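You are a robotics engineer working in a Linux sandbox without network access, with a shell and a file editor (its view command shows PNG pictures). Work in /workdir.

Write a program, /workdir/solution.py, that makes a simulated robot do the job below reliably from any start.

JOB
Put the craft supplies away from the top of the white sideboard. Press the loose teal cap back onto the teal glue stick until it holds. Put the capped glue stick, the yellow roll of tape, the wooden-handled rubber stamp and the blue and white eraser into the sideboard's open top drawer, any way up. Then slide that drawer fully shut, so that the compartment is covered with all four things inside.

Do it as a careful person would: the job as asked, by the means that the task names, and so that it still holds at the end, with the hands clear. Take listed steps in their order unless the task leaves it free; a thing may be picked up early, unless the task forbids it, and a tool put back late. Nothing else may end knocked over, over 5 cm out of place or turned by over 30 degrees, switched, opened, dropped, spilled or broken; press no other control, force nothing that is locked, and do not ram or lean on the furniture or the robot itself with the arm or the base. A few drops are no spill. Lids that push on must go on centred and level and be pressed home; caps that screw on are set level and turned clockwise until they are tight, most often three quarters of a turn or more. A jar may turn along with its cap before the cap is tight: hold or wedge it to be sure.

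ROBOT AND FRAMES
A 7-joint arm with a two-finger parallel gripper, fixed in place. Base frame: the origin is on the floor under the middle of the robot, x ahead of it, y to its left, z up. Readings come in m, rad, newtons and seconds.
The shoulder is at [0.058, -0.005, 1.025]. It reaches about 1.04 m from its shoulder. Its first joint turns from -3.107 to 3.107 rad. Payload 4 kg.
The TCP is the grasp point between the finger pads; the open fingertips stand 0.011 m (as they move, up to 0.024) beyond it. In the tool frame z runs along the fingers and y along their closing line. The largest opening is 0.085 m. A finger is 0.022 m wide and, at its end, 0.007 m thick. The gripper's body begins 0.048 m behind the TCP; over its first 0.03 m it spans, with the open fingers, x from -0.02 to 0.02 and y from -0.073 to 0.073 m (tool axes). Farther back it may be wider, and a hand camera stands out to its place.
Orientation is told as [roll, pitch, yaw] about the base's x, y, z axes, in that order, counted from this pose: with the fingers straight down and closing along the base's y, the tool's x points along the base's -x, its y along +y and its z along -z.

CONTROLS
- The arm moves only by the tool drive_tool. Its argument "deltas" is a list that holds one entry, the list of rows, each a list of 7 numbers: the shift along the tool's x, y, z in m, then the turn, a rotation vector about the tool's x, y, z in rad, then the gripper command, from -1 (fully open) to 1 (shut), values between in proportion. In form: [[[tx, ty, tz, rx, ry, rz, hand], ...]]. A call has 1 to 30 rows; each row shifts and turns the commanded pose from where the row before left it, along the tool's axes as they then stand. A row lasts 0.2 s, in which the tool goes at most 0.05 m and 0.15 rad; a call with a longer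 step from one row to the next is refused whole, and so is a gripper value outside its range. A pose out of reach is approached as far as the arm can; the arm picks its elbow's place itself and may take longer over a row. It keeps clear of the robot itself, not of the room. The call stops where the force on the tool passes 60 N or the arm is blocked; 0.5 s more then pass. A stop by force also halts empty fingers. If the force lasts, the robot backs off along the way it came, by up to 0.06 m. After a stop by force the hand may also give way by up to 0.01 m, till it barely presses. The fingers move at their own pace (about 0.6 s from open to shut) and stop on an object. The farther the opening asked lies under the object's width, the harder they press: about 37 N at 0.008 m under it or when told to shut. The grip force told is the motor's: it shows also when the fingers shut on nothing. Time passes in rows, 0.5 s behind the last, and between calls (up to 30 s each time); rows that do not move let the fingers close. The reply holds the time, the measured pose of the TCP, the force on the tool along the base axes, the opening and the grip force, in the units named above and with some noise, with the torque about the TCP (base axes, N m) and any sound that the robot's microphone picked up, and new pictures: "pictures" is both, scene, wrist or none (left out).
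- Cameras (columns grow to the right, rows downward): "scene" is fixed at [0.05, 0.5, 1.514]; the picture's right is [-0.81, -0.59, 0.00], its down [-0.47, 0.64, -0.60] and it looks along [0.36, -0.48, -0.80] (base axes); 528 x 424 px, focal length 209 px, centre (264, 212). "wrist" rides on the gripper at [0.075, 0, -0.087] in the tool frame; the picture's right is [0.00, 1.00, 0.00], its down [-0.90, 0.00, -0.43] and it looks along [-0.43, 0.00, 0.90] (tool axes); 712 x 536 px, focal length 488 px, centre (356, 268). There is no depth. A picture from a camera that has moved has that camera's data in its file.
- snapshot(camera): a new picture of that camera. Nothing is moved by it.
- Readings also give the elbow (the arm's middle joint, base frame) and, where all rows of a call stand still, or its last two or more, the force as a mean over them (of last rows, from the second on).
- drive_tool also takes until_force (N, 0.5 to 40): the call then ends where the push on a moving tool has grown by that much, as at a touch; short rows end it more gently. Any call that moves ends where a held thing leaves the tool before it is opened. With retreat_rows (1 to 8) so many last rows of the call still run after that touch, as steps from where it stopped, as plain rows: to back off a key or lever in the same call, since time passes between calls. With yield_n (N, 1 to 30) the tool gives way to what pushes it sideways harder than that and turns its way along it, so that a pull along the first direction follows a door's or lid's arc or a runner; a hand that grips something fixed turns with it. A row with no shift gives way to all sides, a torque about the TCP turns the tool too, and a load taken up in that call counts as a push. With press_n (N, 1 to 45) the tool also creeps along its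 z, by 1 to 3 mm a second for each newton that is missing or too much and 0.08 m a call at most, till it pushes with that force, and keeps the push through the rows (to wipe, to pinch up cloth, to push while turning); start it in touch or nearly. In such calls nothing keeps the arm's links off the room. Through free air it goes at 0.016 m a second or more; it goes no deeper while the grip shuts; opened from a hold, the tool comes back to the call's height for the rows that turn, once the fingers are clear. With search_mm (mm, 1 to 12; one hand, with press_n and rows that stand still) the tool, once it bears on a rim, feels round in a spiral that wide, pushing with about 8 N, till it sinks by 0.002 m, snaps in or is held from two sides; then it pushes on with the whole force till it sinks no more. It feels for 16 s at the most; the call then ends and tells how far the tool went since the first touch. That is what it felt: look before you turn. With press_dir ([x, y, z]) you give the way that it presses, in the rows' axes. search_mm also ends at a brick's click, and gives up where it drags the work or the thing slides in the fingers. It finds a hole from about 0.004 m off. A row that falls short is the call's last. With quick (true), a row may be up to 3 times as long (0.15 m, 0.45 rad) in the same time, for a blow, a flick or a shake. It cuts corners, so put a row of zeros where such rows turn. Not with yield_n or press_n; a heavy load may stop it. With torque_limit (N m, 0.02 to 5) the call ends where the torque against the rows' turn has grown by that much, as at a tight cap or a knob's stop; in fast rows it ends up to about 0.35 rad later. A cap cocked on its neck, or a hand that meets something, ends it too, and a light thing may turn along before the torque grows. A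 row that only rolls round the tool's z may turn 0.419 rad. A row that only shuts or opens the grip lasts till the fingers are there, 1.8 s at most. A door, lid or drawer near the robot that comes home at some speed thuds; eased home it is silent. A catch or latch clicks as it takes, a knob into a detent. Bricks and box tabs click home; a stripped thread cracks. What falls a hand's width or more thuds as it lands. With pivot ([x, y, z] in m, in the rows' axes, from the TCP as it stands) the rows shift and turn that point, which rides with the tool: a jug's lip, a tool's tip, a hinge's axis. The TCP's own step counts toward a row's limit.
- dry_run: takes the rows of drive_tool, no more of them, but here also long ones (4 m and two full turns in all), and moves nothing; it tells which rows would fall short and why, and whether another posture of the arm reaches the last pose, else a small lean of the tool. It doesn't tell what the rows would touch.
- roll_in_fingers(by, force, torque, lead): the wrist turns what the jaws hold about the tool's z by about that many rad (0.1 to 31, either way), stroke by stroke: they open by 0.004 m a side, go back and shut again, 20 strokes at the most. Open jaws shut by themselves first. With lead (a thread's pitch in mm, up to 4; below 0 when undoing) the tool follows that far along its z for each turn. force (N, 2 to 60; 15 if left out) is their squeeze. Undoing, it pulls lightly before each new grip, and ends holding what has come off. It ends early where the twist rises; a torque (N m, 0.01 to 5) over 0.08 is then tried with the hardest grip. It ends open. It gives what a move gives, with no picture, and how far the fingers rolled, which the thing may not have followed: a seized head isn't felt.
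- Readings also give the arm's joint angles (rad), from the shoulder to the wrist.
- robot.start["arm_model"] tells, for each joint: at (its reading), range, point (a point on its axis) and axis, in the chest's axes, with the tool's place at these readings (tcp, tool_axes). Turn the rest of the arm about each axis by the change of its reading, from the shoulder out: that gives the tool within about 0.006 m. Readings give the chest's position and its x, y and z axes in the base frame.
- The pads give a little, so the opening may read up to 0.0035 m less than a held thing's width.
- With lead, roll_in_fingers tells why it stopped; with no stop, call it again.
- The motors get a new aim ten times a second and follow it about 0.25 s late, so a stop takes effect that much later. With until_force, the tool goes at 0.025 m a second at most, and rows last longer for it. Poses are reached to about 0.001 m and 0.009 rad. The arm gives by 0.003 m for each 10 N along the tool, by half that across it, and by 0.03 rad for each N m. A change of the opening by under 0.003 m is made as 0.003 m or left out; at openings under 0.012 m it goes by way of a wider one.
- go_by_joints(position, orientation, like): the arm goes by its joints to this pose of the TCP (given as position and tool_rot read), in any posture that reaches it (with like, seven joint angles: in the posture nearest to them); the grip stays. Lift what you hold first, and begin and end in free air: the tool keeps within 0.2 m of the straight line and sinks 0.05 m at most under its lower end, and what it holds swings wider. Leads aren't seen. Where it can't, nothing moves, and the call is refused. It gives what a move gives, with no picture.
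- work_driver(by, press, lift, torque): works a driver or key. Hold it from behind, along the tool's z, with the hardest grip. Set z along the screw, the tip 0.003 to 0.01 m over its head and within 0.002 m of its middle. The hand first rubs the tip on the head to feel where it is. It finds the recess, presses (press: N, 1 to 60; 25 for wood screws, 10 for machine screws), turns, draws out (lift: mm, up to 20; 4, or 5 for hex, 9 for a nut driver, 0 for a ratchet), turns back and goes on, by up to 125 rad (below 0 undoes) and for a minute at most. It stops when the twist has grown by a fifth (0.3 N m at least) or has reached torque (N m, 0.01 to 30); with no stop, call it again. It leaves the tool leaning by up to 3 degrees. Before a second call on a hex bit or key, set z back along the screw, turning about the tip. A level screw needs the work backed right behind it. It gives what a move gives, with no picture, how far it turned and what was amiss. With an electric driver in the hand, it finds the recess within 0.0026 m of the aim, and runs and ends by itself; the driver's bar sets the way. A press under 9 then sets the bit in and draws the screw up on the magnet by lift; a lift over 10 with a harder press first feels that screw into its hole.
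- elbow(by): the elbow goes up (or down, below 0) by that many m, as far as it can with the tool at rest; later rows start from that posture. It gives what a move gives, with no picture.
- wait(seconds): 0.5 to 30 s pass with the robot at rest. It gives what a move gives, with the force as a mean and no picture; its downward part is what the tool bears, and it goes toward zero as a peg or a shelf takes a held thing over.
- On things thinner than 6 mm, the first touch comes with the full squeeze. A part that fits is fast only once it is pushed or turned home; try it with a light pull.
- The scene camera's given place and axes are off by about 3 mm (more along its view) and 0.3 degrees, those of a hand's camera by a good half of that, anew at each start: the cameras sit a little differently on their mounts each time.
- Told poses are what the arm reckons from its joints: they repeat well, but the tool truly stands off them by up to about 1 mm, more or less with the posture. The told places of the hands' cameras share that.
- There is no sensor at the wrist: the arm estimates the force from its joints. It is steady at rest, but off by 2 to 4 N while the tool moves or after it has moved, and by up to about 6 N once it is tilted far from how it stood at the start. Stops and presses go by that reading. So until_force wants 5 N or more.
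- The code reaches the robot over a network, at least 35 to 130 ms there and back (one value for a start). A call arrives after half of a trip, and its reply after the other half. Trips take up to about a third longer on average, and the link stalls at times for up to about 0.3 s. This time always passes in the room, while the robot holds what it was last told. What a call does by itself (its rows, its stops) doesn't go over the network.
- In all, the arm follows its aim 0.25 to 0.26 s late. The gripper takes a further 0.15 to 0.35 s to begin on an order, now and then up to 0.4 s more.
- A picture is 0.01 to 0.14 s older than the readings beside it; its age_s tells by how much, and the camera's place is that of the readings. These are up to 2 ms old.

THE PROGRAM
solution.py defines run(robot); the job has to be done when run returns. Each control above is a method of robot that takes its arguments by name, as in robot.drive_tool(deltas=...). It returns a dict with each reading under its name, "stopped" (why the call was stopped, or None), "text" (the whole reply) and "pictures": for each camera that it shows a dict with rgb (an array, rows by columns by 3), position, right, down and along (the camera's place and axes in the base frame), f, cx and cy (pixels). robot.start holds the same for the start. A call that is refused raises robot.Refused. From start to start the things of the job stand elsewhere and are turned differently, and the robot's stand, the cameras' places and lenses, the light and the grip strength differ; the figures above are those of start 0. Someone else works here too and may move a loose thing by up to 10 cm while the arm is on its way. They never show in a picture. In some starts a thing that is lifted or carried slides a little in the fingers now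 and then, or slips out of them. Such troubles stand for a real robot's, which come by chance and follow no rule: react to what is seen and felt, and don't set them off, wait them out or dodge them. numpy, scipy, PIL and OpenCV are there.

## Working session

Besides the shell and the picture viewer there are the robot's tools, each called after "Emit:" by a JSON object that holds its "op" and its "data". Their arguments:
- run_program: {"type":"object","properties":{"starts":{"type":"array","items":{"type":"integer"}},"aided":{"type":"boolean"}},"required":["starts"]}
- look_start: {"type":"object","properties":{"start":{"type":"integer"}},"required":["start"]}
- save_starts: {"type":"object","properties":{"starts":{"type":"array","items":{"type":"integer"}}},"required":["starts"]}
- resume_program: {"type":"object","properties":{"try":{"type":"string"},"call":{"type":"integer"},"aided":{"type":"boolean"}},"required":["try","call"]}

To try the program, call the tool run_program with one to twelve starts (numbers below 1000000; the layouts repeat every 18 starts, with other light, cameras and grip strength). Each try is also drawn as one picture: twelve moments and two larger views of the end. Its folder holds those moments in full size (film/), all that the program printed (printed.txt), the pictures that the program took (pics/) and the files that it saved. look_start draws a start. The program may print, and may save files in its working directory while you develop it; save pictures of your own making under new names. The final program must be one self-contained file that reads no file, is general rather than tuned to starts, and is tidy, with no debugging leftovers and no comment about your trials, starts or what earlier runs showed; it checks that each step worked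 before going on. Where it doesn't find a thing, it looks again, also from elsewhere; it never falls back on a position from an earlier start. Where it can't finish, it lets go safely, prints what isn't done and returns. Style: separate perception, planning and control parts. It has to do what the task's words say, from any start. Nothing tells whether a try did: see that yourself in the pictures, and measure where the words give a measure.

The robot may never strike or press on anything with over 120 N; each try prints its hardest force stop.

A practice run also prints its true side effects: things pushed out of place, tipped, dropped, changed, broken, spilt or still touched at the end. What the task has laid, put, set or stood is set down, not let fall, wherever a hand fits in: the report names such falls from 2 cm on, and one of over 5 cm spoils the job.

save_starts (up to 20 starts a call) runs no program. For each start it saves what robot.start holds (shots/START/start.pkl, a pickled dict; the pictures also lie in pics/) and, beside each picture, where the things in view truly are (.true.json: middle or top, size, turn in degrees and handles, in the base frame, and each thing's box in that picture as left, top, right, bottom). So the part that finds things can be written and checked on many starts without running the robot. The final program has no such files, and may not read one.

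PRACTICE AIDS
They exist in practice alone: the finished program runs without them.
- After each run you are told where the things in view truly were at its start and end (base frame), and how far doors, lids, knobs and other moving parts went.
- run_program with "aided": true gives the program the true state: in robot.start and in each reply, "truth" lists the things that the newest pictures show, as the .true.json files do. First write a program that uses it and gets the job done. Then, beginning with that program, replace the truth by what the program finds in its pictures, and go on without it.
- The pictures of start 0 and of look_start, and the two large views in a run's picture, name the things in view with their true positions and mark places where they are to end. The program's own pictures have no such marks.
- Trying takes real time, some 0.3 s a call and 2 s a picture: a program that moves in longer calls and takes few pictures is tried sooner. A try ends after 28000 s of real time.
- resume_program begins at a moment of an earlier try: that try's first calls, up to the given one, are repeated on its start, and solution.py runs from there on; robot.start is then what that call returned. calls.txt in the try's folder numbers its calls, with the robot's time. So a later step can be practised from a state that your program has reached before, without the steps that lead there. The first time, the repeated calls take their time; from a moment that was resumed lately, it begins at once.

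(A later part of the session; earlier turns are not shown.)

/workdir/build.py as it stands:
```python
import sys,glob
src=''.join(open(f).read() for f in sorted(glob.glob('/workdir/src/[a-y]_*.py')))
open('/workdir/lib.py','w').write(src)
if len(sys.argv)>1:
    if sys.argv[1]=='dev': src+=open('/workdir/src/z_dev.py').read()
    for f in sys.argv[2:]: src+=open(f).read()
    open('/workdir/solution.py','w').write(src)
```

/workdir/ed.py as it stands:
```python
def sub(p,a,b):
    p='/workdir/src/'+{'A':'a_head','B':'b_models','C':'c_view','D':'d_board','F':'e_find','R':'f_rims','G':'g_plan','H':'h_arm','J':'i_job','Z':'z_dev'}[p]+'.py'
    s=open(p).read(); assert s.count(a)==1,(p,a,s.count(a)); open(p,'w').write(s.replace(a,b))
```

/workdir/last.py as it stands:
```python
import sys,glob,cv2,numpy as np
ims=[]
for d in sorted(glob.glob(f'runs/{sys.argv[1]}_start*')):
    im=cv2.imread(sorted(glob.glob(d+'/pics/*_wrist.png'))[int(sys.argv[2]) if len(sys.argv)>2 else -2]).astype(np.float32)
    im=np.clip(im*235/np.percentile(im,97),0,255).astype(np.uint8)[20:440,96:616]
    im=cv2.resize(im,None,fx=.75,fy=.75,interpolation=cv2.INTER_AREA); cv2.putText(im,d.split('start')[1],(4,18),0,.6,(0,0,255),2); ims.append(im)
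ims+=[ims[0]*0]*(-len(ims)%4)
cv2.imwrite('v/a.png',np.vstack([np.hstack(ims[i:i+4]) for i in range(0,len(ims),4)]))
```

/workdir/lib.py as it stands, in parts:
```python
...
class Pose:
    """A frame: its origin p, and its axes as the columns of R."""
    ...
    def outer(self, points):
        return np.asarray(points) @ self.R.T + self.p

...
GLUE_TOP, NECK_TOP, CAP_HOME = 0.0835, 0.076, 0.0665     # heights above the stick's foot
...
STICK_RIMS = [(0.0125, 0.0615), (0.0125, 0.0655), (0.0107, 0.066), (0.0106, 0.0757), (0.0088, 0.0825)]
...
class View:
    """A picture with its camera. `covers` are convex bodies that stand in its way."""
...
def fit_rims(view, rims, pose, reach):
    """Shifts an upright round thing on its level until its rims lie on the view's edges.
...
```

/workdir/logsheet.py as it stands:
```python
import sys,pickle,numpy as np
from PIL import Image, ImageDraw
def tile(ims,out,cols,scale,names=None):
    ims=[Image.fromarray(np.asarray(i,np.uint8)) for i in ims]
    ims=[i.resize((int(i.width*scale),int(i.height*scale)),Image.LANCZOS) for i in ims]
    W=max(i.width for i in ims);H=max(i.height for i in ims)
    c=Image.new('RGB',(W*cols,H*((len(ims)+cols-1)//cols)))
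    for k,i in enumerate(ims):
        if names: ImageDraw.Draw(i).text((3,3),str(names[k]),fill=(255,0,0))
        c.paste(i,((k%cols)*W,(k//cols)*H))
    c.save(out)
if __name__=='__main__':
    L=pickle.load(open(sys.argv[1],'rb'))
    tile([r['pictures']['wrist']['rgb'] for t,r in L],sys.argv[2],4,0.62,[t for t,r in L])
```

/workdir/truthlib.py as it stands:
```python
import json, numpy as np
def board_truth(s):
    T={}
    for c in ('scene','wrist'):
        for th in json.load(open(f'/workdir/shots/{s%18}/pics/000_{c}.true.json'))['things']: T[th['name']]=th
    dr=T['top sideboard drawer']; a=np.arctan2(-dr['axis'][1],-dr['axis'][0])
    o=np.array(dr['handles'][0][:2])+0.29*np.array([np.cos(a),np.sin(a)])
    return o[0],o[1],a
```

View /workdir/v/b.png

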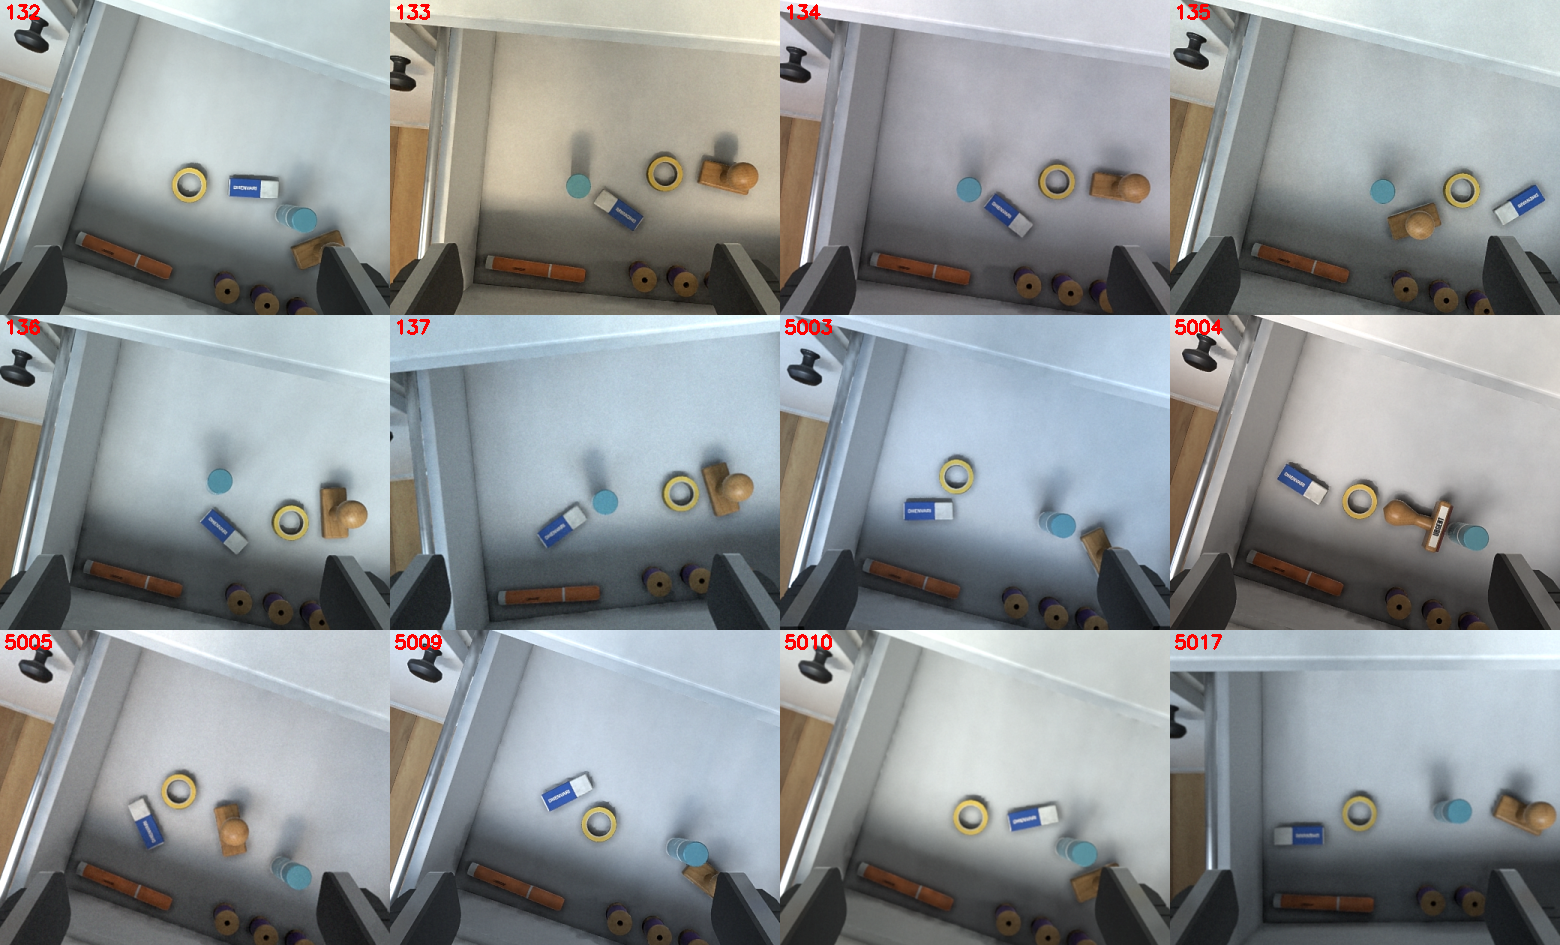

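View /workdir/v/a.png

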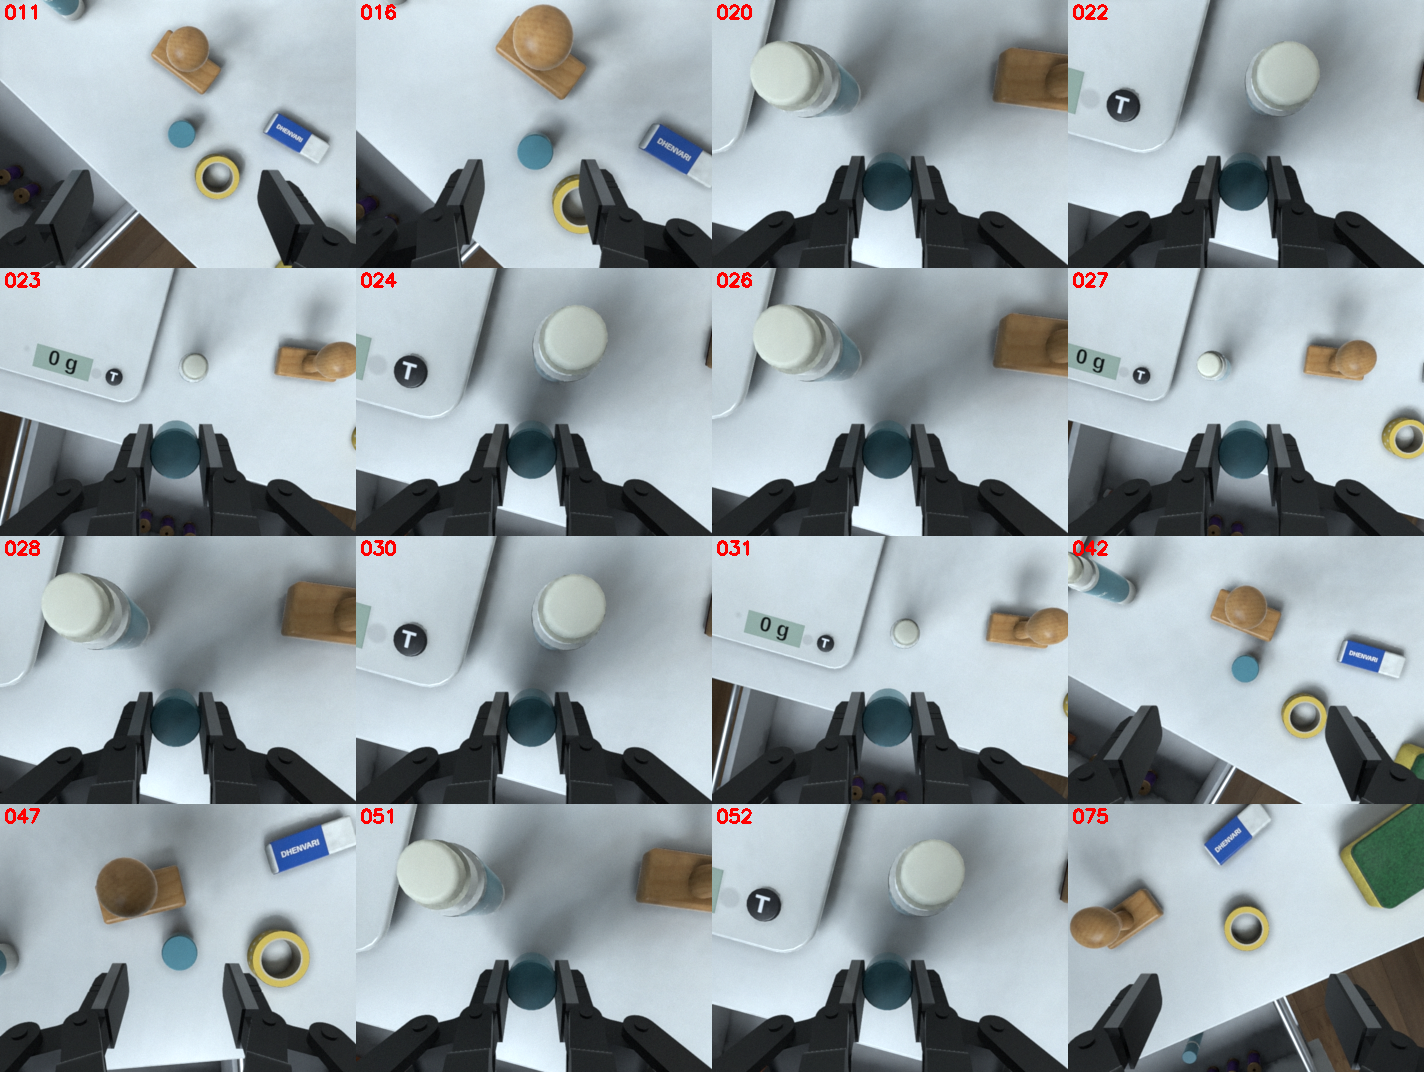

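```bash
cd /workdir && python last.py 043 -1 && cat > t57.py <<'EOF'
from dev import *
import json
def load(d,n):
    j=json.load(open(f'{d}/pics/{n}_wrist.json')); j['rgb']=cv2.imread(f'{d}/pics/{n}_wrist.png')[...,::-1].copy(); return View(j)
d='runs/043_start5017'
near=Pose(np.array([0.62,0.428,0.8]),np.eye(3))
for pair in (('020','022'),('024','026'),('028','030'),('051','052')):
    views=[load(d,n) for n in pair]; sq=[];eyes=[v.camera.p for v in views];pl=[]
    for v in views:
        pose,p=fit_rims(v,STICK_RIMS,near,0.008); pl.append((round(p,3),np.round(pose.p[:2],4)))
        ray=pose.outer([0,0,NECK_TOP])-v.camera.p; sq.append(np.eye(3)-np.outer(ray,ray)/(ray@ray))
    rim=np.linalg.solve(sum(sq),sum(s@e for s,e in zip(sq,eyes)))
    print(pair,pl,rim,max(np.linalg.norm(s@(rim-e)) for s,e in zip(sq,eyes)))
EOF
python t57.py
```

```text
('020', '022') [(np.float64(0.474), array([0.619, 0.428])), (np.float64(0.433), array([0.6166, 0.428 ]))] [0.6176 0.4288 0.8722] 0.0006096407782257787
('024', '026') [(np.float64(0.429), array([0.6164, 0.4279])), (np.float64(0.492), array([0.6191, 0.4283]))] [0.6176 0.4289 0.8722] 0.0008542040230623247
('028', '030') [(np.float64(0.487), array([0.619, 0.428])), (np.float64(0.435), array([0.6165, 0.428 ]))] [0.6176 0.4288 0.872 ] 0.0006837833699424487
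('051', '052') [(np.float64(0.499), array([0.6189, 0.428 ])), (np.float64(0.436), array([0.6164, 0.4282]))] [0.6175 0.4289 0.8719] 0.0005251840401678422
```

View /workdir/v/a.png

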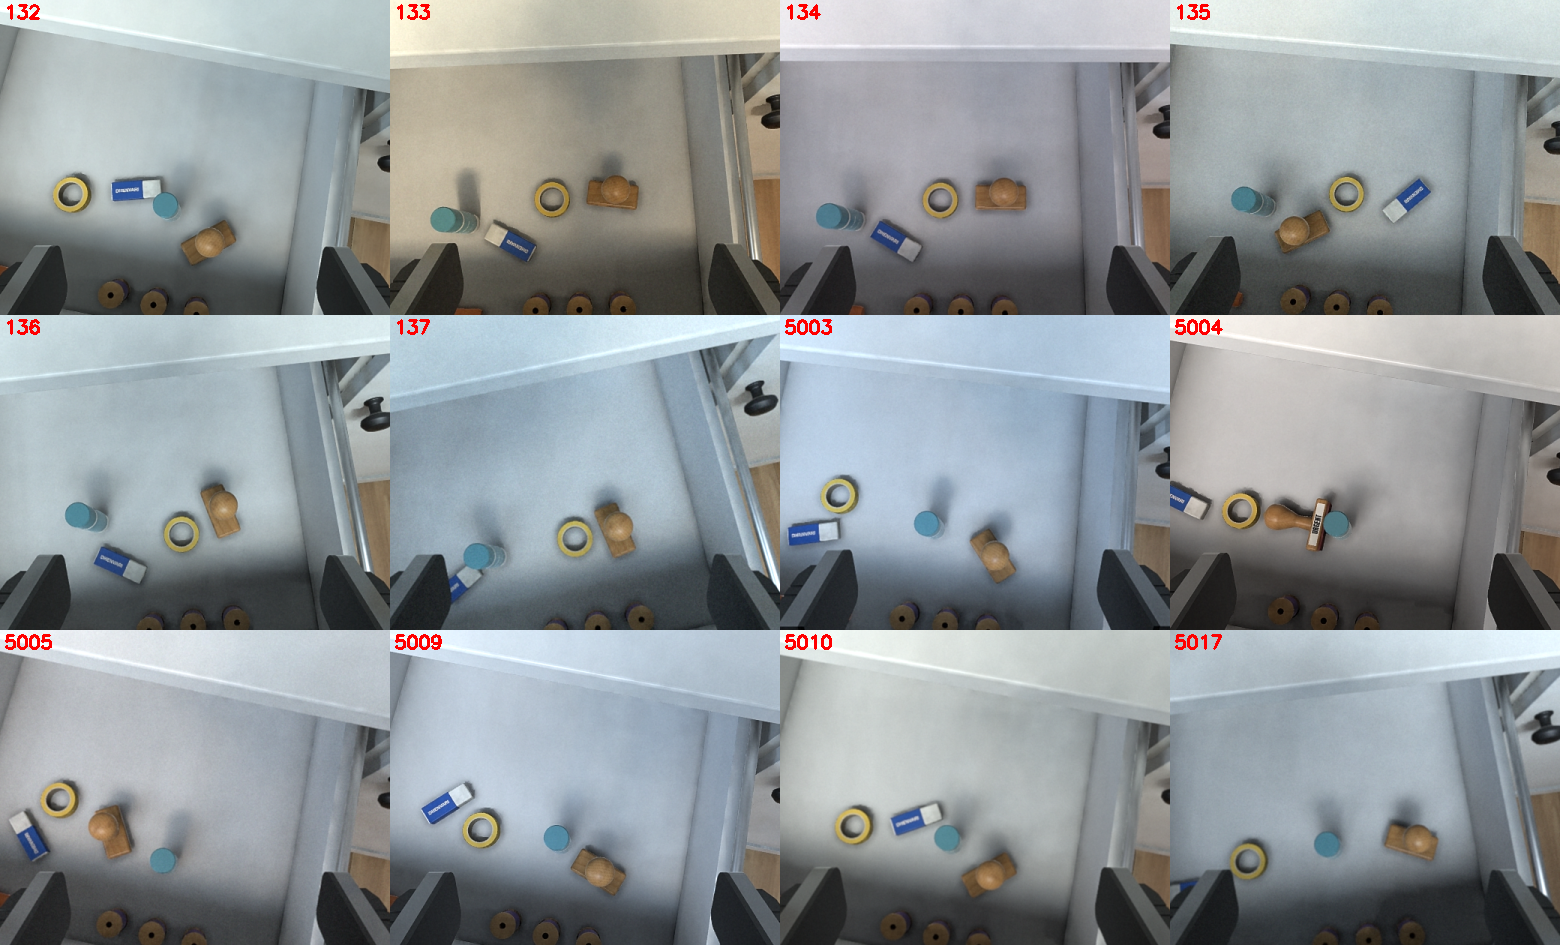

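```bash
cd /workdir && cmp solution.py final_v2.py && wc -l solution.py && grep -n "apart" solution.py
```

```text
1880 solution.py
538:WHITE_ENDS = {ERASER: 1, OPEN_STICK: 3}     # the part that tells a thing's two ends apart
566:    apart = ramp(spill / (int((around[inside] & view.clear[window]).sum()) - area + 1), 0.7, 0.25)
567:    return apart * both / (area + spill + 1), area / (int(drawn.sum()) + 1)
665:    apart from the other, in the order that explains more."""
775:    apart = max(np.linalg.norm(square @ (rim - eye)) for square, eye in zip(squares, eyes))
776:    return rim if apart < 0.0006 and abs(rim[2] - near.p[2] - NECK_TOP) < 0.008 else None
```

```bash
cd /workdir && cat src/f_rims.py
```

```text
RIM_DEPTH_ERROR = 0.0024    # a cap's rims look a little small, and so put it too far away


def open_rims(view, rims, pose):
    """Those parts of a round thing's rims, given as (radius, height), that a view can see."""
    eye, edges = pose.inner(view.camera.p), []
    for radius, z in rims:
        points, tangents = arc(radius, z)
        free = view.shows(pose.outer(points))
        for wide, above in rims:
            if above > z:
                passing = points + (eye - points) * (above - z) / (eye[2] - z)
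                free &= np.hypot(*passing[:, :2].T) > wide + 0.0003
        edges.append((points[free], tangents[free]))
    return joined(*edges)


def fit_rims(view, rims, pose, reach):
    """Shifts an upright round thing on its level until its rims lie on the view's edges.
    Gives its pose and how plainly they show."""
    def shift(by):
        return pose.shifted([*by, 0.0])

    edge = open_rims(view, rims, pose)
    if len(edge[0]) < 30:
        return pose, 0.0
    steps = np.arange(-reach, reach + 1e-9, 0.0005)
    blur = max(1.4, round(0.0004 * view.scale(pose.outer(edge[0][-1])), 1))
    grid = itertools.product(steps, steps)
    pose = shift(max(grid, key=lambda by: view.sharpness(edge, shift(by), blur, 0.04)[0].sum()))
    edge = open_rims(view, rims, pose)
    if len(edge[0]) < 30:
        return pose, 0.0
    score, by = climb(lambda by: view.sharpness(edge, shift(by), 0.7 * blur, 0.04)[0].mean(), np.zeros(2), 0.0003)
    return shift(by), score


def stick_by_rims(view, old):
    """An upright open stick about where it was, or None. From above its label hardly shows, but its rims do."""
    if old.kind is not OPEN_STICK or not old.upright:
        return None
    pose, plainness = fit_rims(view, STICK_RIMS, old.pose, 0.008)
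    return Thing(OPEN_STICK, pose, plainness) if plainness > 0.42 else None


def neck_rim(views, near):
    """The middle of an upright open stick's neck rim, where the sight lines of close views cross.
    None if they do not show it near the pose given."""
    squares, eyes = [], [view.camera.p for view in views]
    for view in views:
        pose, plainness = fit_rims(view, STICK_RIMS, near, 0.008)
        if plainness < 0.33:
            return None
        ray = pose.outer([0, 0, NECK_TOP]) - view.camera.p
        squares.append(np.eye(3) - np.outer(ray, ray) / (ray @ ray))
    rim = np.linalg.solve(sum(squares), sum(square @ eye for square, eye in zip(squares, eyes)))
    apart = max(np.linalg.norm(square @ (rim - eye)) for square, eye in zip(squares, eyes))
    return rim if apart < 0.0006 and abs(rim[2] - near.p[2] - NECK_TOP) < 0.008 else None


def cap_score(view, pose):
    """How well a view shows the cap at a pose: a plain outline, and darkness in its mouth alone."""
    pixels, normals = view.outline(pose.outer(CAP.points))
    seen = sample(view.clear, pixels) > 0.99
    if seen.mean() < 0.5:
        return 0.0
    step = normals * max(0.0008 * view.scale(pose.p), 1.3)
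    (red_out, red_in), (light_out, light_in) = ([sample(image, side[seen]) for side in (pixels + step, pixels - step)]
                                                for image in (view.chroma[..., 0], view.light))
    contrast = red_out - red_in + 0.3 * np.log((light_out + 0.05) / (light_in + 0.05))
    middle = pixels.mean(0)
    within = np.vstack([middle + share * (pixels[seen] - middle) for share in (0.25, 0.5, 0.65, 0.77, 0.87)])
    eye, rays = pose.inner(view.camera.p), view.rays(within) @ pose.R
    mouth = eye - rays * eye[2] / np.maximum(rays[:, 2:], 1e-6)
    in_mouth = ramp(np.hypot(*mouth[:, :2].T), 0.012, 0.0105) * (eye[2] < 0)
    dark = ramp(sample(view.light, within) / np.percentile(light_in, 60), 0.7, 0.45)
    return float(np.mean(contrast / (np.abs(contrast) + 0.25)) - 0.8 * np.mean(np.abs(dark - in_mouth)))


def cap_stance(views, cap, level):
    """The cap near where it was found: standing, upside down or lying, as close views from several sides show it."""
    def fit(view, axes):
        lying = abs(axes[2, 2]) < 0.5
        middle = np.array([*cap.middle[:2], level + (CAP_RADIUS if lying else CAP_HEIGHT / 2)])

        def pose(by):
            turned = turn(2, 0.25 * np.tanh(by[2])) @ axes if lying else axes
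            return Pose(middle + [*by[:2], 0] - turned @ CAP.middle, turned)
        steps = np.array([0.0012, 0.0012, 0.5][:2 + lying])
        score, by = climb(lambda by: cap_score(view, pose(by)), 0 * steps, steps)
        return score + 0.02 * axes[2, 2], pose(by)

    stances = [STANDING, turn(0, np.pi)] + [turn(2, yaw) @ ON_SIDE for yaw in np.arange(16) * np.pi / 8]
    best = max(([fit(view, axes) for view in views] for axes in stances),
               key=lambda fits: sum(score for score, _ in fits))
    return Thing(CAP, max(best, key=lambda one: one[0])[1], cap.likeness)


def fit_held_cap(views, mount, guess):
    """The cap's pose in the tool frame, from views of a camera mounted so.
    Between the pads it can slide, and swing about their closing line."""
    tools = [view.camera @ mount.inverse() for view in views]
    top = guess.outer([0, 0, CAP_HEIGHT])
    sight = (top - mount.p) / np.linalg.norm(top - mount.p)

    def placed(across, aside, along, swing=0.0):
        axes = turn(1, swing) @ guess.R
        return Pose(top + across * np.cross(Y_LINE[0], sight) + aside * Y_LINE[0] + along * sight
                    - axes[:, 2] * CAP_HEIGHT, axes)

    def top_score(pose, blur):
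        edges = [open_rims(view, CAP_RIMS[1:], tool @ pose) for view, tool in zip(views, tools)]
        return lambda by: sum(view.sharpness(edge, tool @ placed(*by), blur, 0.04)[0].mean()
                              for view, tool, edge in zip(views, tools, edges))

    def foot_score(pose):
        """How plainly the mouth's rim shows, where it stands clear of the top's."""
        rims = [CAP_RIMS[0], (CAP_RADIUS + 0.0005, CAP_RIMS[1][1])]
        edges = [open_rims(view, rims, tool @ pose) for view, tool in zip(views, tools)]
        plain = np.concatenate([view.sharpness(edge, tool @ pose, 1.0, 0.04)[0][edge[0][:, 2] == 0]
                                for view, tool, edge in zip(views, tools, edges)])
        return (plain - 0.15).sum() / (len(plain) + 10)

    grid = itertools.product(np.arange(-10, 11) * 0.0006, np.arange(-4, 5) * 0.0006, (-0.004, 0, 0.004, 0.008))
    by = max(grid, key=top_score(guess, 1.4))
    _, by = climb(top_score(placed(*by), 1.0), by, np.array([0.0003, 0.0003, 0.001]))
    swing = max(np.arange(-24, 25) * 0.01, key=lambda swing: foot_score(placed(*by, swing)) - 0.5 * abs(swing))
    return placed(*by, swing).shifted(-RIM_DEPTH_ERROR * sight)


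def settle_depth(cap, taken, mount, rim_error, doubt):
    """Pictures tell a held cap's distance less well than the height at which it was taken off the top.
    If the two differ by more than `doubt`, it has slid since, and the pictures count.
    `rim_error` is how much too high the same pictures put the stick."""
    up, sight = cap.R[:, 2], cap.p - mount.p
    higher = up @ (taken.p - cap.p) + rim_error
    return cap.shifted(higher * sight / (up @ sight)) if abs(higher) < doubt else cap
```

```bash
cd /workdir && python - <<'E'
from ed import sub
sub('R', "apart < 0.0006", "apart < 0.0012")
E
python build.py final && diff solution.py final_v2.py; sed -n 1,480p solution.py
```

```text
776c776
<     return rim if apart < 0.0012 and abs(rim[2] - near.p[2] - NECK_TOP) < 0.008 else None
---
>     return rim if apart < 0.0006 and abs(rim[2] - near.p[2] - NECK_TOP) < 0.008 else None
"""Cap the glue stick, put the craft supplies into the open drawer and slide it shut.

The file has five parts: geometry and models, perception, planning, control, and the job.
Lengths are in metres and angles in radians, in the robot's base frame unless noted.
"""
import contextlib
import copy
import itertools
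from dataclasses import dataclass

import cv2
import numpy as np
from scipy.ndimage import distance_transform_edt, map_coordinates
from scipy.optimize import minimize
from scipy.spatial.transform import Rotation

# ======================================================================================
# Geometry and models
# ======================================================================================

UP = np.array([0.0, 0.0, 1.0])
FINGERS_DOWN = np.diag([1.0, -1.0, -1.0])


class Trouble(Exception):
    """A step could not be done."""


def turn(axis, angle):
    """Rotation matrix about axis 0, 1 or 2."""
    i, j = (axis + 1) % 3, (axis + 2) % 3
    matrix = np.eye(3)
    matrix[i, i] = matrix[j, j] = np.cos(angle)
    matrix[j, i], matrix[i, j] = np.sin(angle), -np.sin(angle)
    return matrix


def wrap(angle):
    return (angle + np.pi) % (2 * np.pi) - np.pi


def ramp(value, zero, one):
    return np.clip((value - zero) / (one - zero), 0.0, 1.0)


def attitude(yaw, pitch, roll=0.0):
    """Tool axes. Yaw is the side that the camera is on; pitch leans the fingers that way."""
    return turn(2, yaw) @ turn(1, -pitch) @ turn(0, roll) @ FINGERS_DOWN


def attitude_angles(axes):
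    yaw, pitch, roll = Rotation.from_matrix(axes @ FINGERS_DOWN).as_euler("ZYX")
    return np.array([yaw, -pitch, roll])


@dataclass
class Pose:
    """A frame: its origin p, and its axes as the columns of R."""
    p: np.ndarray
    R: np.ndarray

    def outer(self, points):
        return np.asarray(points) @ self.R.T + self.p

    def inner(self, points):
        return (np.asarray(points) - self.p) @ self.R

    def shifted(self, by):
        return Pose(self.p + by, self.R)

    def __matmul__(self, other):
        return Pose(self.outer(other.p), self.R @ other.R)

    def inverse(self):
        return Pose(-self.p @ self.R, self.R.T)


def corners(low, high):
    return np.array(list(itertools.product(*zip(low, high))), float)


def ring(radius, z, count=28):
    angle = np.arange(count) * 2 * np.pi / count
    return np.c_[radius * np.cos(angle), radius * np.sin(angle), np.full(count, z)]


def lathe(*profile):
    """Points of a round convex body, from (radius, height) pairs."""
    return np.vstack([ring(radius, z) for radius, z in profile])


def box_distance(points, low, high):
    """Signed distance from points to a box."""
    beyond = np.maximum(np.subtract(low, points), np.subtract(points, high))
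    return np.linalg.norm(np.maximum(beyond, 0), axis=-1) + np.minimum(beyond.max(-1), 0)


def arc(radius, z, count=72):
    """A level circle as an edge: its points and its tangents."""
    points = ring(radius, z, count)
    return points, np.cross(UP, points) / radius


def line(start, end, count):
    """A straight edge: its points and its tangents."""
    step = np.subtract(end, start)
    return np.linspace(start, end, count), np.tile(step / np.linalg.norm(step), (count, 1))


def joined(*edges):
    return tuple(np.vstack(part) for part in zip(*edges))


@dataclass
class Grip:
    """Where a thing may be taken: a point, the closing lines through it, and the width there."""
    point: tuple
    lines: np.ndarray
    width: float
    depth: float = 0.011    # how far up the pads the point should lie
    cost: float = 0.0


@dataclass(eq=False)
class Kind:
    """A kind of thing. Its frame has z up and the origin under its middle when it stands."""
    name: str
    colour: str
    parts: list             # convex bodies as (points, has the colour)
    stances: list           # ways to rest, as (rotation, period of its look about the vertical)
    grips: list
    round: bool = False

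    def __post_init__(self):
        self.points = np.vstack([points for points, _ in self.parts])
        self.low, self.high = self.points.min(0), self.points.max(0)
        self.middle = (self.low + self.high) / 2
        painted = np.vstack([points for points, coloured in self.parts if coloured])
        self.spot = (painted.min(0) + painted.max(0)) / 2
        self.span = float(np.linalg.norm(np.ptp(painted, axis=0)))

    def resting(self, stance, x, y, yaw, level):
        """Pose on a surface at that level, with the coloured part over (x, y)."""
        axes = turn(2, yaw) @ self.stances[stance][0]
        origin = np.array([x, y, 0.0]) - axes @ self.spot
        origin[2] = level - (self.points @ axes[2]).min()
        return Pose(origin, axes)


@dataclass(eq=False)
class Thing:
    kind: Kind
    pose: Pose
    likeness: float = 0.0
    studied: bool = False   # seen from several sides since it was last moved

    @property
    def middle(self):
        return self.pose.outer(self.kind.middle)

    @property
    def foot(self):
        return float(self.pose.outer(self.kind.points)[:, 2].min())

    @property
    def upright(self):
        return self.pose.R[2, 2] > 0.9

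    def distance(self, points):
        local = self.pose.inner(points)
        if self.kind.round:
            local = np.c_[np.hypot(*local[:, :2].T), np.zeros(len(local)), local[:, 2]]
            return box_distance(local, self.kind.low, self.kind.high)
        return np.min([box_distance(local, part.min(0), part.max(0)) for part, _ in self.kind.parts], axis=0)


X_LINE, Y_LINE, Z_LINE = np.eye(3)[:, None]
ANY_LINE = ring(1.0, 0.0, 36)[:18]
STANDING, ON_SIDE = np.eye(3), turn(0, np.pi / 2)
CAP_RADIUS, CAP_HEIGHT = 0.013, 0.024
GLUE_TOP, NECK_TOP, CAP_HOME = 0.0835, 0.076, 0.0665     # heights above the stick's foot
STICK_BODY = [(lathe((0.0118, 0.0), (0.0118, 0.0135)), False),
              (lathe((0.0125, 0.0135), (0.0125, 0.0615)), True),
              (lathe((0.0125, 0.0615), (0.0125, 0.066)), False)]

STICK_RIMS = [(0.0125, 0.0615), (0.0125, 0.0655), (0.0107, 0.066), (0.0106, 0.0757), (0.0088, 0.0825)]
CAP_RIMS = [(CAP_RADIUS, 0.0), (CAP_RADIUS, CAP_HEIGHT - 0.001), (CAP_RADIUS - 0.001, CAP_HEIGHT)]

CAP = Kind("cap", "teal", [(lathe((CAP_RADIUS, 0.0), (CAP_RADIUS, CAP_HEIGHT)), True)],
           [(STANDING, 0), (ON_SIDE, np.pi)],
           [Grip((0, 0, 0.013), ANY_LINE, 0.026), Grip((0, 0, 0.012), Z_LINE, CAP_HEIGHT, cost=0.5)], round=True)
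OPEN_STICK = Kind("open glue stick", "teal",
                  STICK_BODY + [(lathe((0.0107, 0.066), (0.0107, NECK_TOP), (0.009, GLUE_TOP)), False)],
                  [(STANDING, 0), (ON_SIDE, np.pi)], [Grip((0, 0, 0.05), ANY_LINE, 0.025)], round=True)
STICK = Kind("glue stick", "teal",
             STICK_BODY + [(lathe((CAP_RADIUS, CAP_HOME), (CAP_RADIUS, CAP_HOME + CAP_HEIGHT)), True)],
             [(STANDING, 0), (ON_SIDE, 2 * np.pi)],
             [Grip((0, 0, 0.07), ANY_LINE, 0.026, 0.016, 0.3), Grip((0, 0, 0.045), ANY_LINE, 0.025, 0.016)],
             round=True)
TAPE = Kind("tape", "yellow",
            [(lathe((0.0205, 0.0), (0.0205, 0.015)), True),
             (ring(0.0148, 0.0), False), (ring(0.0148, 0.015), False)],
            [(STANDING, 0), (ON_SIDE, np.pi)],
            [Grip((0, 0, 0.008), ANY_LINE, 0.041, 0.02), Grip((0, 0, 0.0075), Z_LINE, 0.015, 0.012, 0.5)],
            round=True)
STAMP = Kind("stamp", "wood",
             [(corners((-0.031, -0.0125, 0.0), (0.031, 0.0125, 0.004)), False),
              (corners((-0.031, -0.0135, 0.004), (0.031, 0.0135, 0.018)), True),
              (corners((-0.025, -0.0137, 0.004), (0.025, -0.0135, 0.0175)), False),
              (lathe((0.0085, 0.018), (0.007, 0.04)), True),
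              (lathe((0.007, 0.04), (0.0135, 0.051), (0.016, 0.061), (0.0145, 0.069), (0.009, 0.0755),
                     (0.002, 0.078)), True)],
             [(axes, 2 * np.pi) for axes in (STANDING, turn(0, 1.52), turn(0, -1.52), turn(1, 1.9))],
             [Grip((0, 0, 0.061), ANY_LINE, 0.032, 0.02)])
ERASER = Kind("eraser", "blue",
              [(corners((-0.031, -0.011, 0.0), (0.01, 0.011, 0.012)), True),
               (corners((0.01, -0.011, 0.0), (0.031, 0.011, 0.012)), False)],
              [(STANDING, np.pi), (ON_SIDE, np.pi)],
              [Grip((-0.003, 0, 0.006), Y_LINE, 0.022, 0.02), Grip((0, 0, 0.006), Z_LINE, 0.012, 0.02),
               Grip((0, 0, 0.006), X_LINE, 0.062, 0.02, 0.8)])
SUPPLIES = [STICK, TAPE, STAMP, ERASER]


@dataclass
class Sideboard:
    """The frame lies on the floor under the top's front edge, on the drawer's middle line,
    with x into the sideboard. The drawer stands out by `opening`."""
    frame: Pose
    opening: float

    TOP, DEPTH, HALF_LENGTH, FACE, SIDE_WALL = 0.8, 0.45, 0.745, 0.012, -0.95
    FLOOR, HALF_FLOOR, RAIL = 0.576, 0.202, (0.222, 0.725)
    PANEL_TOP, PANEL_FOOT, HALF_PANEL, PANEL_THICKNESS = 0.777, 0.55, 0.243, 0.018
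    PERCH = TOP + 0.074     # the level of a cap that sits loosely on the standing stick
    DOOR_KNOBS = ((-0.005, -0.276, 0.66), (-0.005, 0.276, 0.66))

    @classmethod
    def at(cls, heading, x, y, opening):
        """From its heading and the robot's place (x, y) in the sideboard's own frame."""
        axes = turn(2, heading)
        return cls(Pose(-axes @ [x, y, 0.0], axes), opening)

    @property
    def numbers(self):
        return np.array([self.heading, *self.frame.inner(np.zeros(3))[:2], self.opening])

    @property
    def heading(self):
        return float(np.arctan2(self.frame.R[1, 0], self.frame.R[0, 0]))

    @property
    def panel(self):
        """x of the outer face of the drawer's front panel."""
        return self.FACE - self.opening

    def level(self, thing):
        """Height of what a thing rests on."""
        return min((self.FLOOR, self.TOP, self.PERCH), key=lambda level: abs(level - thing.foot))

    def over_top(self, points, margin=0.0):
        x, y, _ = self.frame.inner(points).T
        return (x > margin) & (x < self.DEPTH - margin) & (np.abs(y) < self.HALF_LENGTH - margin)

    def over_drawer(self, points, margin=0.0):
        x, y, _ = self.frame.inner(points).T
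        return (x > self.panel + 0.03 + margin) & (x < 0.12) & (np.abs(y) < self.HALF_FLOOR - margin)


def fingertip(opening):
    """How far the fingertips stand beyond the TCP."""
    return -0.033 + np.sqrt(0.057 ** 2 - (opening / 2 - 0.0063) ** 2)


def finger_boxes(opening):
    """Pads and their linkages in the tool frame, as (low, high) corners."""
    tip, half = fingertip(opening), opening / 2
    right = [((-0.011, half, tip - 0.038), (0.011, half + 0.007, tip)),
             ((-0.013, half + 0.004, tip - 0.06), (0.013, half + 0.018, tip - 0.018)),
             ((-0.02, half * 0.5, -0.075), (0.02, max(half + 0.03, 0.06), tip - 0.045))]
    return right + [((a[0], -b[1], a[2]), (b[0], -a[1], b[2])) for a, b in right]


HAND_BOXES = [((-0.036, -0.042, -0.3), (0.036, 0.042, -0.055)),      # body and wrist
              ((0.04, -0.016, -0.13), (0.098, 0.016, -0.078)),       # camera
              ((0.035, -0.047, -0.176), (0.075, 0.047, -0.146)),
              ((-0.06, -0.018, -0.12), (-0.035, 0.018, -0.07))]


# ======================================================================================
# Perception
# ======================================================================================

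# Colours as log(red/green), log(blue/green) against white: direction, tolerance on it,
# and the strength at which a pixel counts half.
COLOURS = {"teal": (2.92, 0.3, 0.18), "blue": (2.2, 0.25, 0.38),
           "yellow": (-1.35, 0.17, 0.38), "wood": (-0.93, 0.18, 0.27)}


def sample(image, pixels):
    """Bilinear values of an image at (column, row) positions."""
    pixels = np.clip(pixels, 0, np.array(image.shape[1::-1]) - 1.001)
    column, row = pixels.astype(int).T
    right, down = (pixels % 1).T.reshape(2, -1, *[1] * (image.ndim - 2))
    upper = image[row, column] * (1 - right) + image[row, column + 1] * right
    lower = image[row + 1, column] * (1 - right) + image[row + 1, column + 1] * right
    return upper * (1 - down) + lower * down


def fill_hull(image, pixels, value):
    hull = cv2.convexHull(np.round(np.clip(pixels, -4000, 4000) * 16).astype(np.int32))
    cv2.fillConvexPoly(image, hull, value, cv2.LINE_8, 4)


class View:
    """A picture with its camera. `covers` are convex bodies that stand in its way."""

    def __init__(self, picture, covers=()):
        self.rgb = np.asarray(picture["rgb"], np.float32)
        self.camera = Pose(np.array(picture["position"], float),
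                           np.array([picture[axis] for axis in ("right", "down", "along")], float).T)
        self.focal = float(picture["f"])
        self.centre = np.array([picture["cx"], picture["cy"]]) - 0.5
        self.size = np.array(self.rgb.shape[1::-1])
        self.clear = np.ones(self.rgb.shape[:2], np.uint8)
        for body in covers:
            self.cover(body)
        self.clear = cv2.erode(self.clear, np.ones((9, 9), np.uint8))
        smooth = cv2.GaussianBlur(self.rgb, (0, 0), 0.8)
        logs = np.log(smooth + 6)
        chroma = logs[..., ::2] - logs[..., 1:2]
        light = smooth.mean(2)
        few, few_light = chroma[::4, ::4].reshape(-1, 2), light[::4, ::4].ravel()
        strength = np.linalg.norm(few, axis=1)
        white = strength <= max(0.3, np.percentile(strength, 10))
        white &= few_light >= np.percentile(few_light[white], 70)
        self.chroma = chroma - np.median(few[white], axis=0)
        self.light = light / np.median(few_light[white])
        self.blank = np.zeros_like(self.clear)
        self._maps = {}

    def cover(self, body):
        fill_hull(self.clear, self.project(body), 0)

    def without(self, things, margin=0.002):
        """The same view with these things blanked to plain white."""
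        if not things:
            return self
        other = copy.copy(self)
        other.blank, other._maps = self.blank.copy(), {}
        for thing in things:
            for points, _ in thing.kind.parts:
                grown = thing.pose.outer(points)[:, None] + margin * np.vstack([np.eye(3), -np.eye(3)])
                fill_hull(other.blank, self.project(grown.reshape(-1, 3)), 1)
        other.chroma = self.chroma * (1 - other.blank[..., None])
        return other

    def project(self, points):
        local = self.camera.inner(points)
        return self.centre + self.focal * local[..., :2] / np.maximum(local[..., 2:], 0.005)

    def rays(self, pixels):
        flat = (np.atleast_2d(pixels) - self.centre) / self.focal
        return np.c_[flat, np.ones(len(flat))] @ self.camera.R.T

    def at_level(self, pixels, level):
        rays = self.rays(pixels)
        return self.camera.p + rays * (level - self.camera.p[2]) / np.minimum(rays[:, 2:], -1e-3)

    def scale(self, point):
        """Pixels to the metre at a point."""
        return self.focal / max(self.camera.inner(point)[2], 0.02)

    def shows(self, points):
        pixels = self.project(np.atleast_2d(points))
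        within = ((pixels >= 2) & (pixels < self.size - 3)).all(1)
        column, row = np.where(within[:, None], pixels, 0).astype(int).T
        return within & (self.clear[row, column] > 0)

    def outline(self, points, count=48):
        """Pixels along the outline of a convex body, and the outward normals there."""
        hull = cv2.convexHull(self.project(points).astype(np.float32))[:, 0]
        hull = np.vstack([hull, hull[:1]])
        run = np.r_[0, np.cumsum(np.linalg.norm(np.diff(hull, axis=0), axis=1))]
        pixels = np.column_stack([np.interp(np.arange(count) * run[-1] / count, run, side) for side in hull.T])
        normals = (np.roll(pixels, -1, 0) - np.roll(pixels, 1, 0))[:, ::-1] * [1, -1]
        return pixels, normals / (np.linalg.norm(normals, axis=1, keepdims=True) + 1e-9)

    def colour(self, name):
        """How surely each pixel has that colour, from 0 to 1."""
        if name not in self._maps:
            direction, tolerance, half = COLOURS[name]
            off = np.abs(wrap(np.arctan2(self.chroma[..., 1], self.chroma[..., 0]) - direction))
            share = (ramp(np.linalg.norm(self.chroma, axis=2), 0.6 * half, 1.4 * half)
                     * ramp(off, 1.4 * tolerance, 0.8 * tolerance)).astype(np.float32)
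            lettering = cv2.getStructuringElement(cv2.MORPH_ELLIPSE, (7, 7))
            self._maps[name] = cv2.morphologyEx(share, cv2.MORPH_CLOSE, lettering) * self.clear
        return self._maps[name]

    def busy(self):
        """1 where the picture has colour or sharp detail, 0 where it shows a plain white surface."""
        logs = np.log(cv2.GaussianBlur(self.light, (0, 0), 1.0) + 0.15)
        detail = np.abs(cv2.GaussianBlur(logs, (0, 0), 0.7) - cv2.GaussianBlur(logs, (0, 0), 3.0)) > 0.035
        coloured = np.linalg.norm(cv2.blur(self.chroma, (5, 5)), axis=2) > 0.24
        busy = ((detail | coloured) & (self.blank == 0)).astype(np.uint8)
        busy = cv2.morphologyEx(busy, cv2.MORPH_CLOSE, np.ones((15, 15), np.uint8))
        return cv2.dilate(busy, np.ones((7, 7), np.uint8))

    def slopes(self, edge, pose, blur):
        """Slope of the log colours across an edge, for its left side, and which points are seen."""
        if blur not in self._maps:
            logs = np.log(cv2.GaussianBlur(self.rgb, (0, 0), blur) + 12)
            self._maps[blur] = np.stack(np.gradient(logs, axis=(1, 0)), axis=-1) * np.float32(blur)
        points = pose.outer(edge[0])
        pixels = self.project(points)
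        along = self.project(points + 1e-4 * edge[1] @ pose.R.T) - pixels
        across = along[:, ::-1] * [1, -1] / (np.linalg.norm(along, axis=1, keepdims=True) + 1e-12)
        return np.einsum("nck,nk->nc", sample(self._maps[blur], pixels), across), self.shows(points)

    def sharpness(self, edge, pose, blur, half=0.02):
        """How plainly each point of an edge shows, from 0 to 1, and which points are seen."""
        slopes, seen = self.slopes(edge, pose, blur)
        strength = np.sqrt((slopes ** 2).mean(1))
        return strength / (strength + half) * seen, seen


def climb(score, start, steps, rounds=200):
    """Local maximum of a score, as (score, place)."""
    start = np.asarray(start, float)
    found = minimize(lambda x: -score(start + x * steps), np.zeros(len(start)), method="Nelder-Mead",
                     options={"initial_simplex": np.vstack([np.zeros(len(start)), np.eye(len(start))]),
                              "xatol": 0.03, "fatol": 1.0, "maxfev": rounds})
    return -found.fun, start + found.x * steps


def rays_hit_box(origins, rays, low, high):
    near, far = (np.float32(low) - origins) / rays, (np.float32(high) - origins) / rays
    return np.maximum(np.minimum(near, far).max(1), 0) < np.maximum(near, far).min(1)


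def outline_score(views, spacing):
    """Scores a sideboard by how its outline parts white furniture and walls from the wooden floor."""
    origins, rays, shares = [], [], []
    for view in views:
        step = round(spacing * view.size[0] / 528)
        wood = ramp(view.chroma[..., 0] - view.chroma[..., 1], 0.15, 0.35)
        white = (1 - wood) * ramp(view.light, 0.2, 0.37)
        share = cv2.blur(np.dstack([wood, white]) * view.clear[..., None], (step, step))
        pixels = np.mgrid[step // 2:view.size[0]:step, step // 2:view.size[1]:step].reshape(2, -1).T
        pixels = pixels[view.rays(pixels)[:, 2] < -0.05]
        origins.append(np.tile(view.camera.p, (len(pixels), 1)))
        rays.append(view.rays(pixels))
        shares.append(share[pixels[:, 1], pixels[:, 0]])
    origins, rays = np.vstack(origins).astype(np.float32), np.vstack(rays).astype(np.float32)
    wood, white = np.vstack(shares).T

    def score(numbers):
        board = Sideboard.at(*numbers)
        axes = board.frame.R.astype(np.float32)
        eye, ray = (origins - board.frame.p.astype(np.float32)) @ axes, rays @ axes + np.float32(1e-9)
        body = rays_hit_box(eye, ray, (board.FACE, -board.HALF_LENGTH, 0),
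                            (board.DEPTH, board.HALF_LENGTH, board.TOP))
        drawer = rays_hit_box(eye, ray, (board.panel, -0.235, board.PANEL_FOOT), (0.1, 0.235, 0.77))
        on_floor = eye - ray * (eye[:, 2:] / ray[:, 2:])
        on_top = eye - ray * ((eye[:, 2:] - board.TOP) / ray[:, 2:])
        top = body & (on_top[:, 0] > 0.06) & (np.abs(on_top[:, 1]) < board.HALF_LENGTH)
        floor = ~body & ~drawer & (on_floor[:, 0] < board.DEPTH) & (on_floor[:, 1] > board.SIDE_WALL)
        return -float(np.where(floor, white, np.where(top, 0.3, 1.0) * wood).mean())
    return score


def guess_sideboard(views):
    """Rough places of the sideboard, the likeliest first."""
    grid = list(itertools.product(np.radians(np.arange(-120, 121, 10)), (-0.5, -0.6, -0.7, -0.8),
                                  np.arange(-0.6, 0.61, 0.1), [0.25]))
    grid.sort(key=outline_score(views, 18), reverse=True)
    score = outline_score(views, 9)
    found = [climb(score, start, np.array([0.08, 0.05, 0.06, 0.05]), 150) for start in grid[:5]]
    return [Sideboard.at(*numbers) for _, numbers in sorted(found, key=lambda pair: -pair[0])]
```

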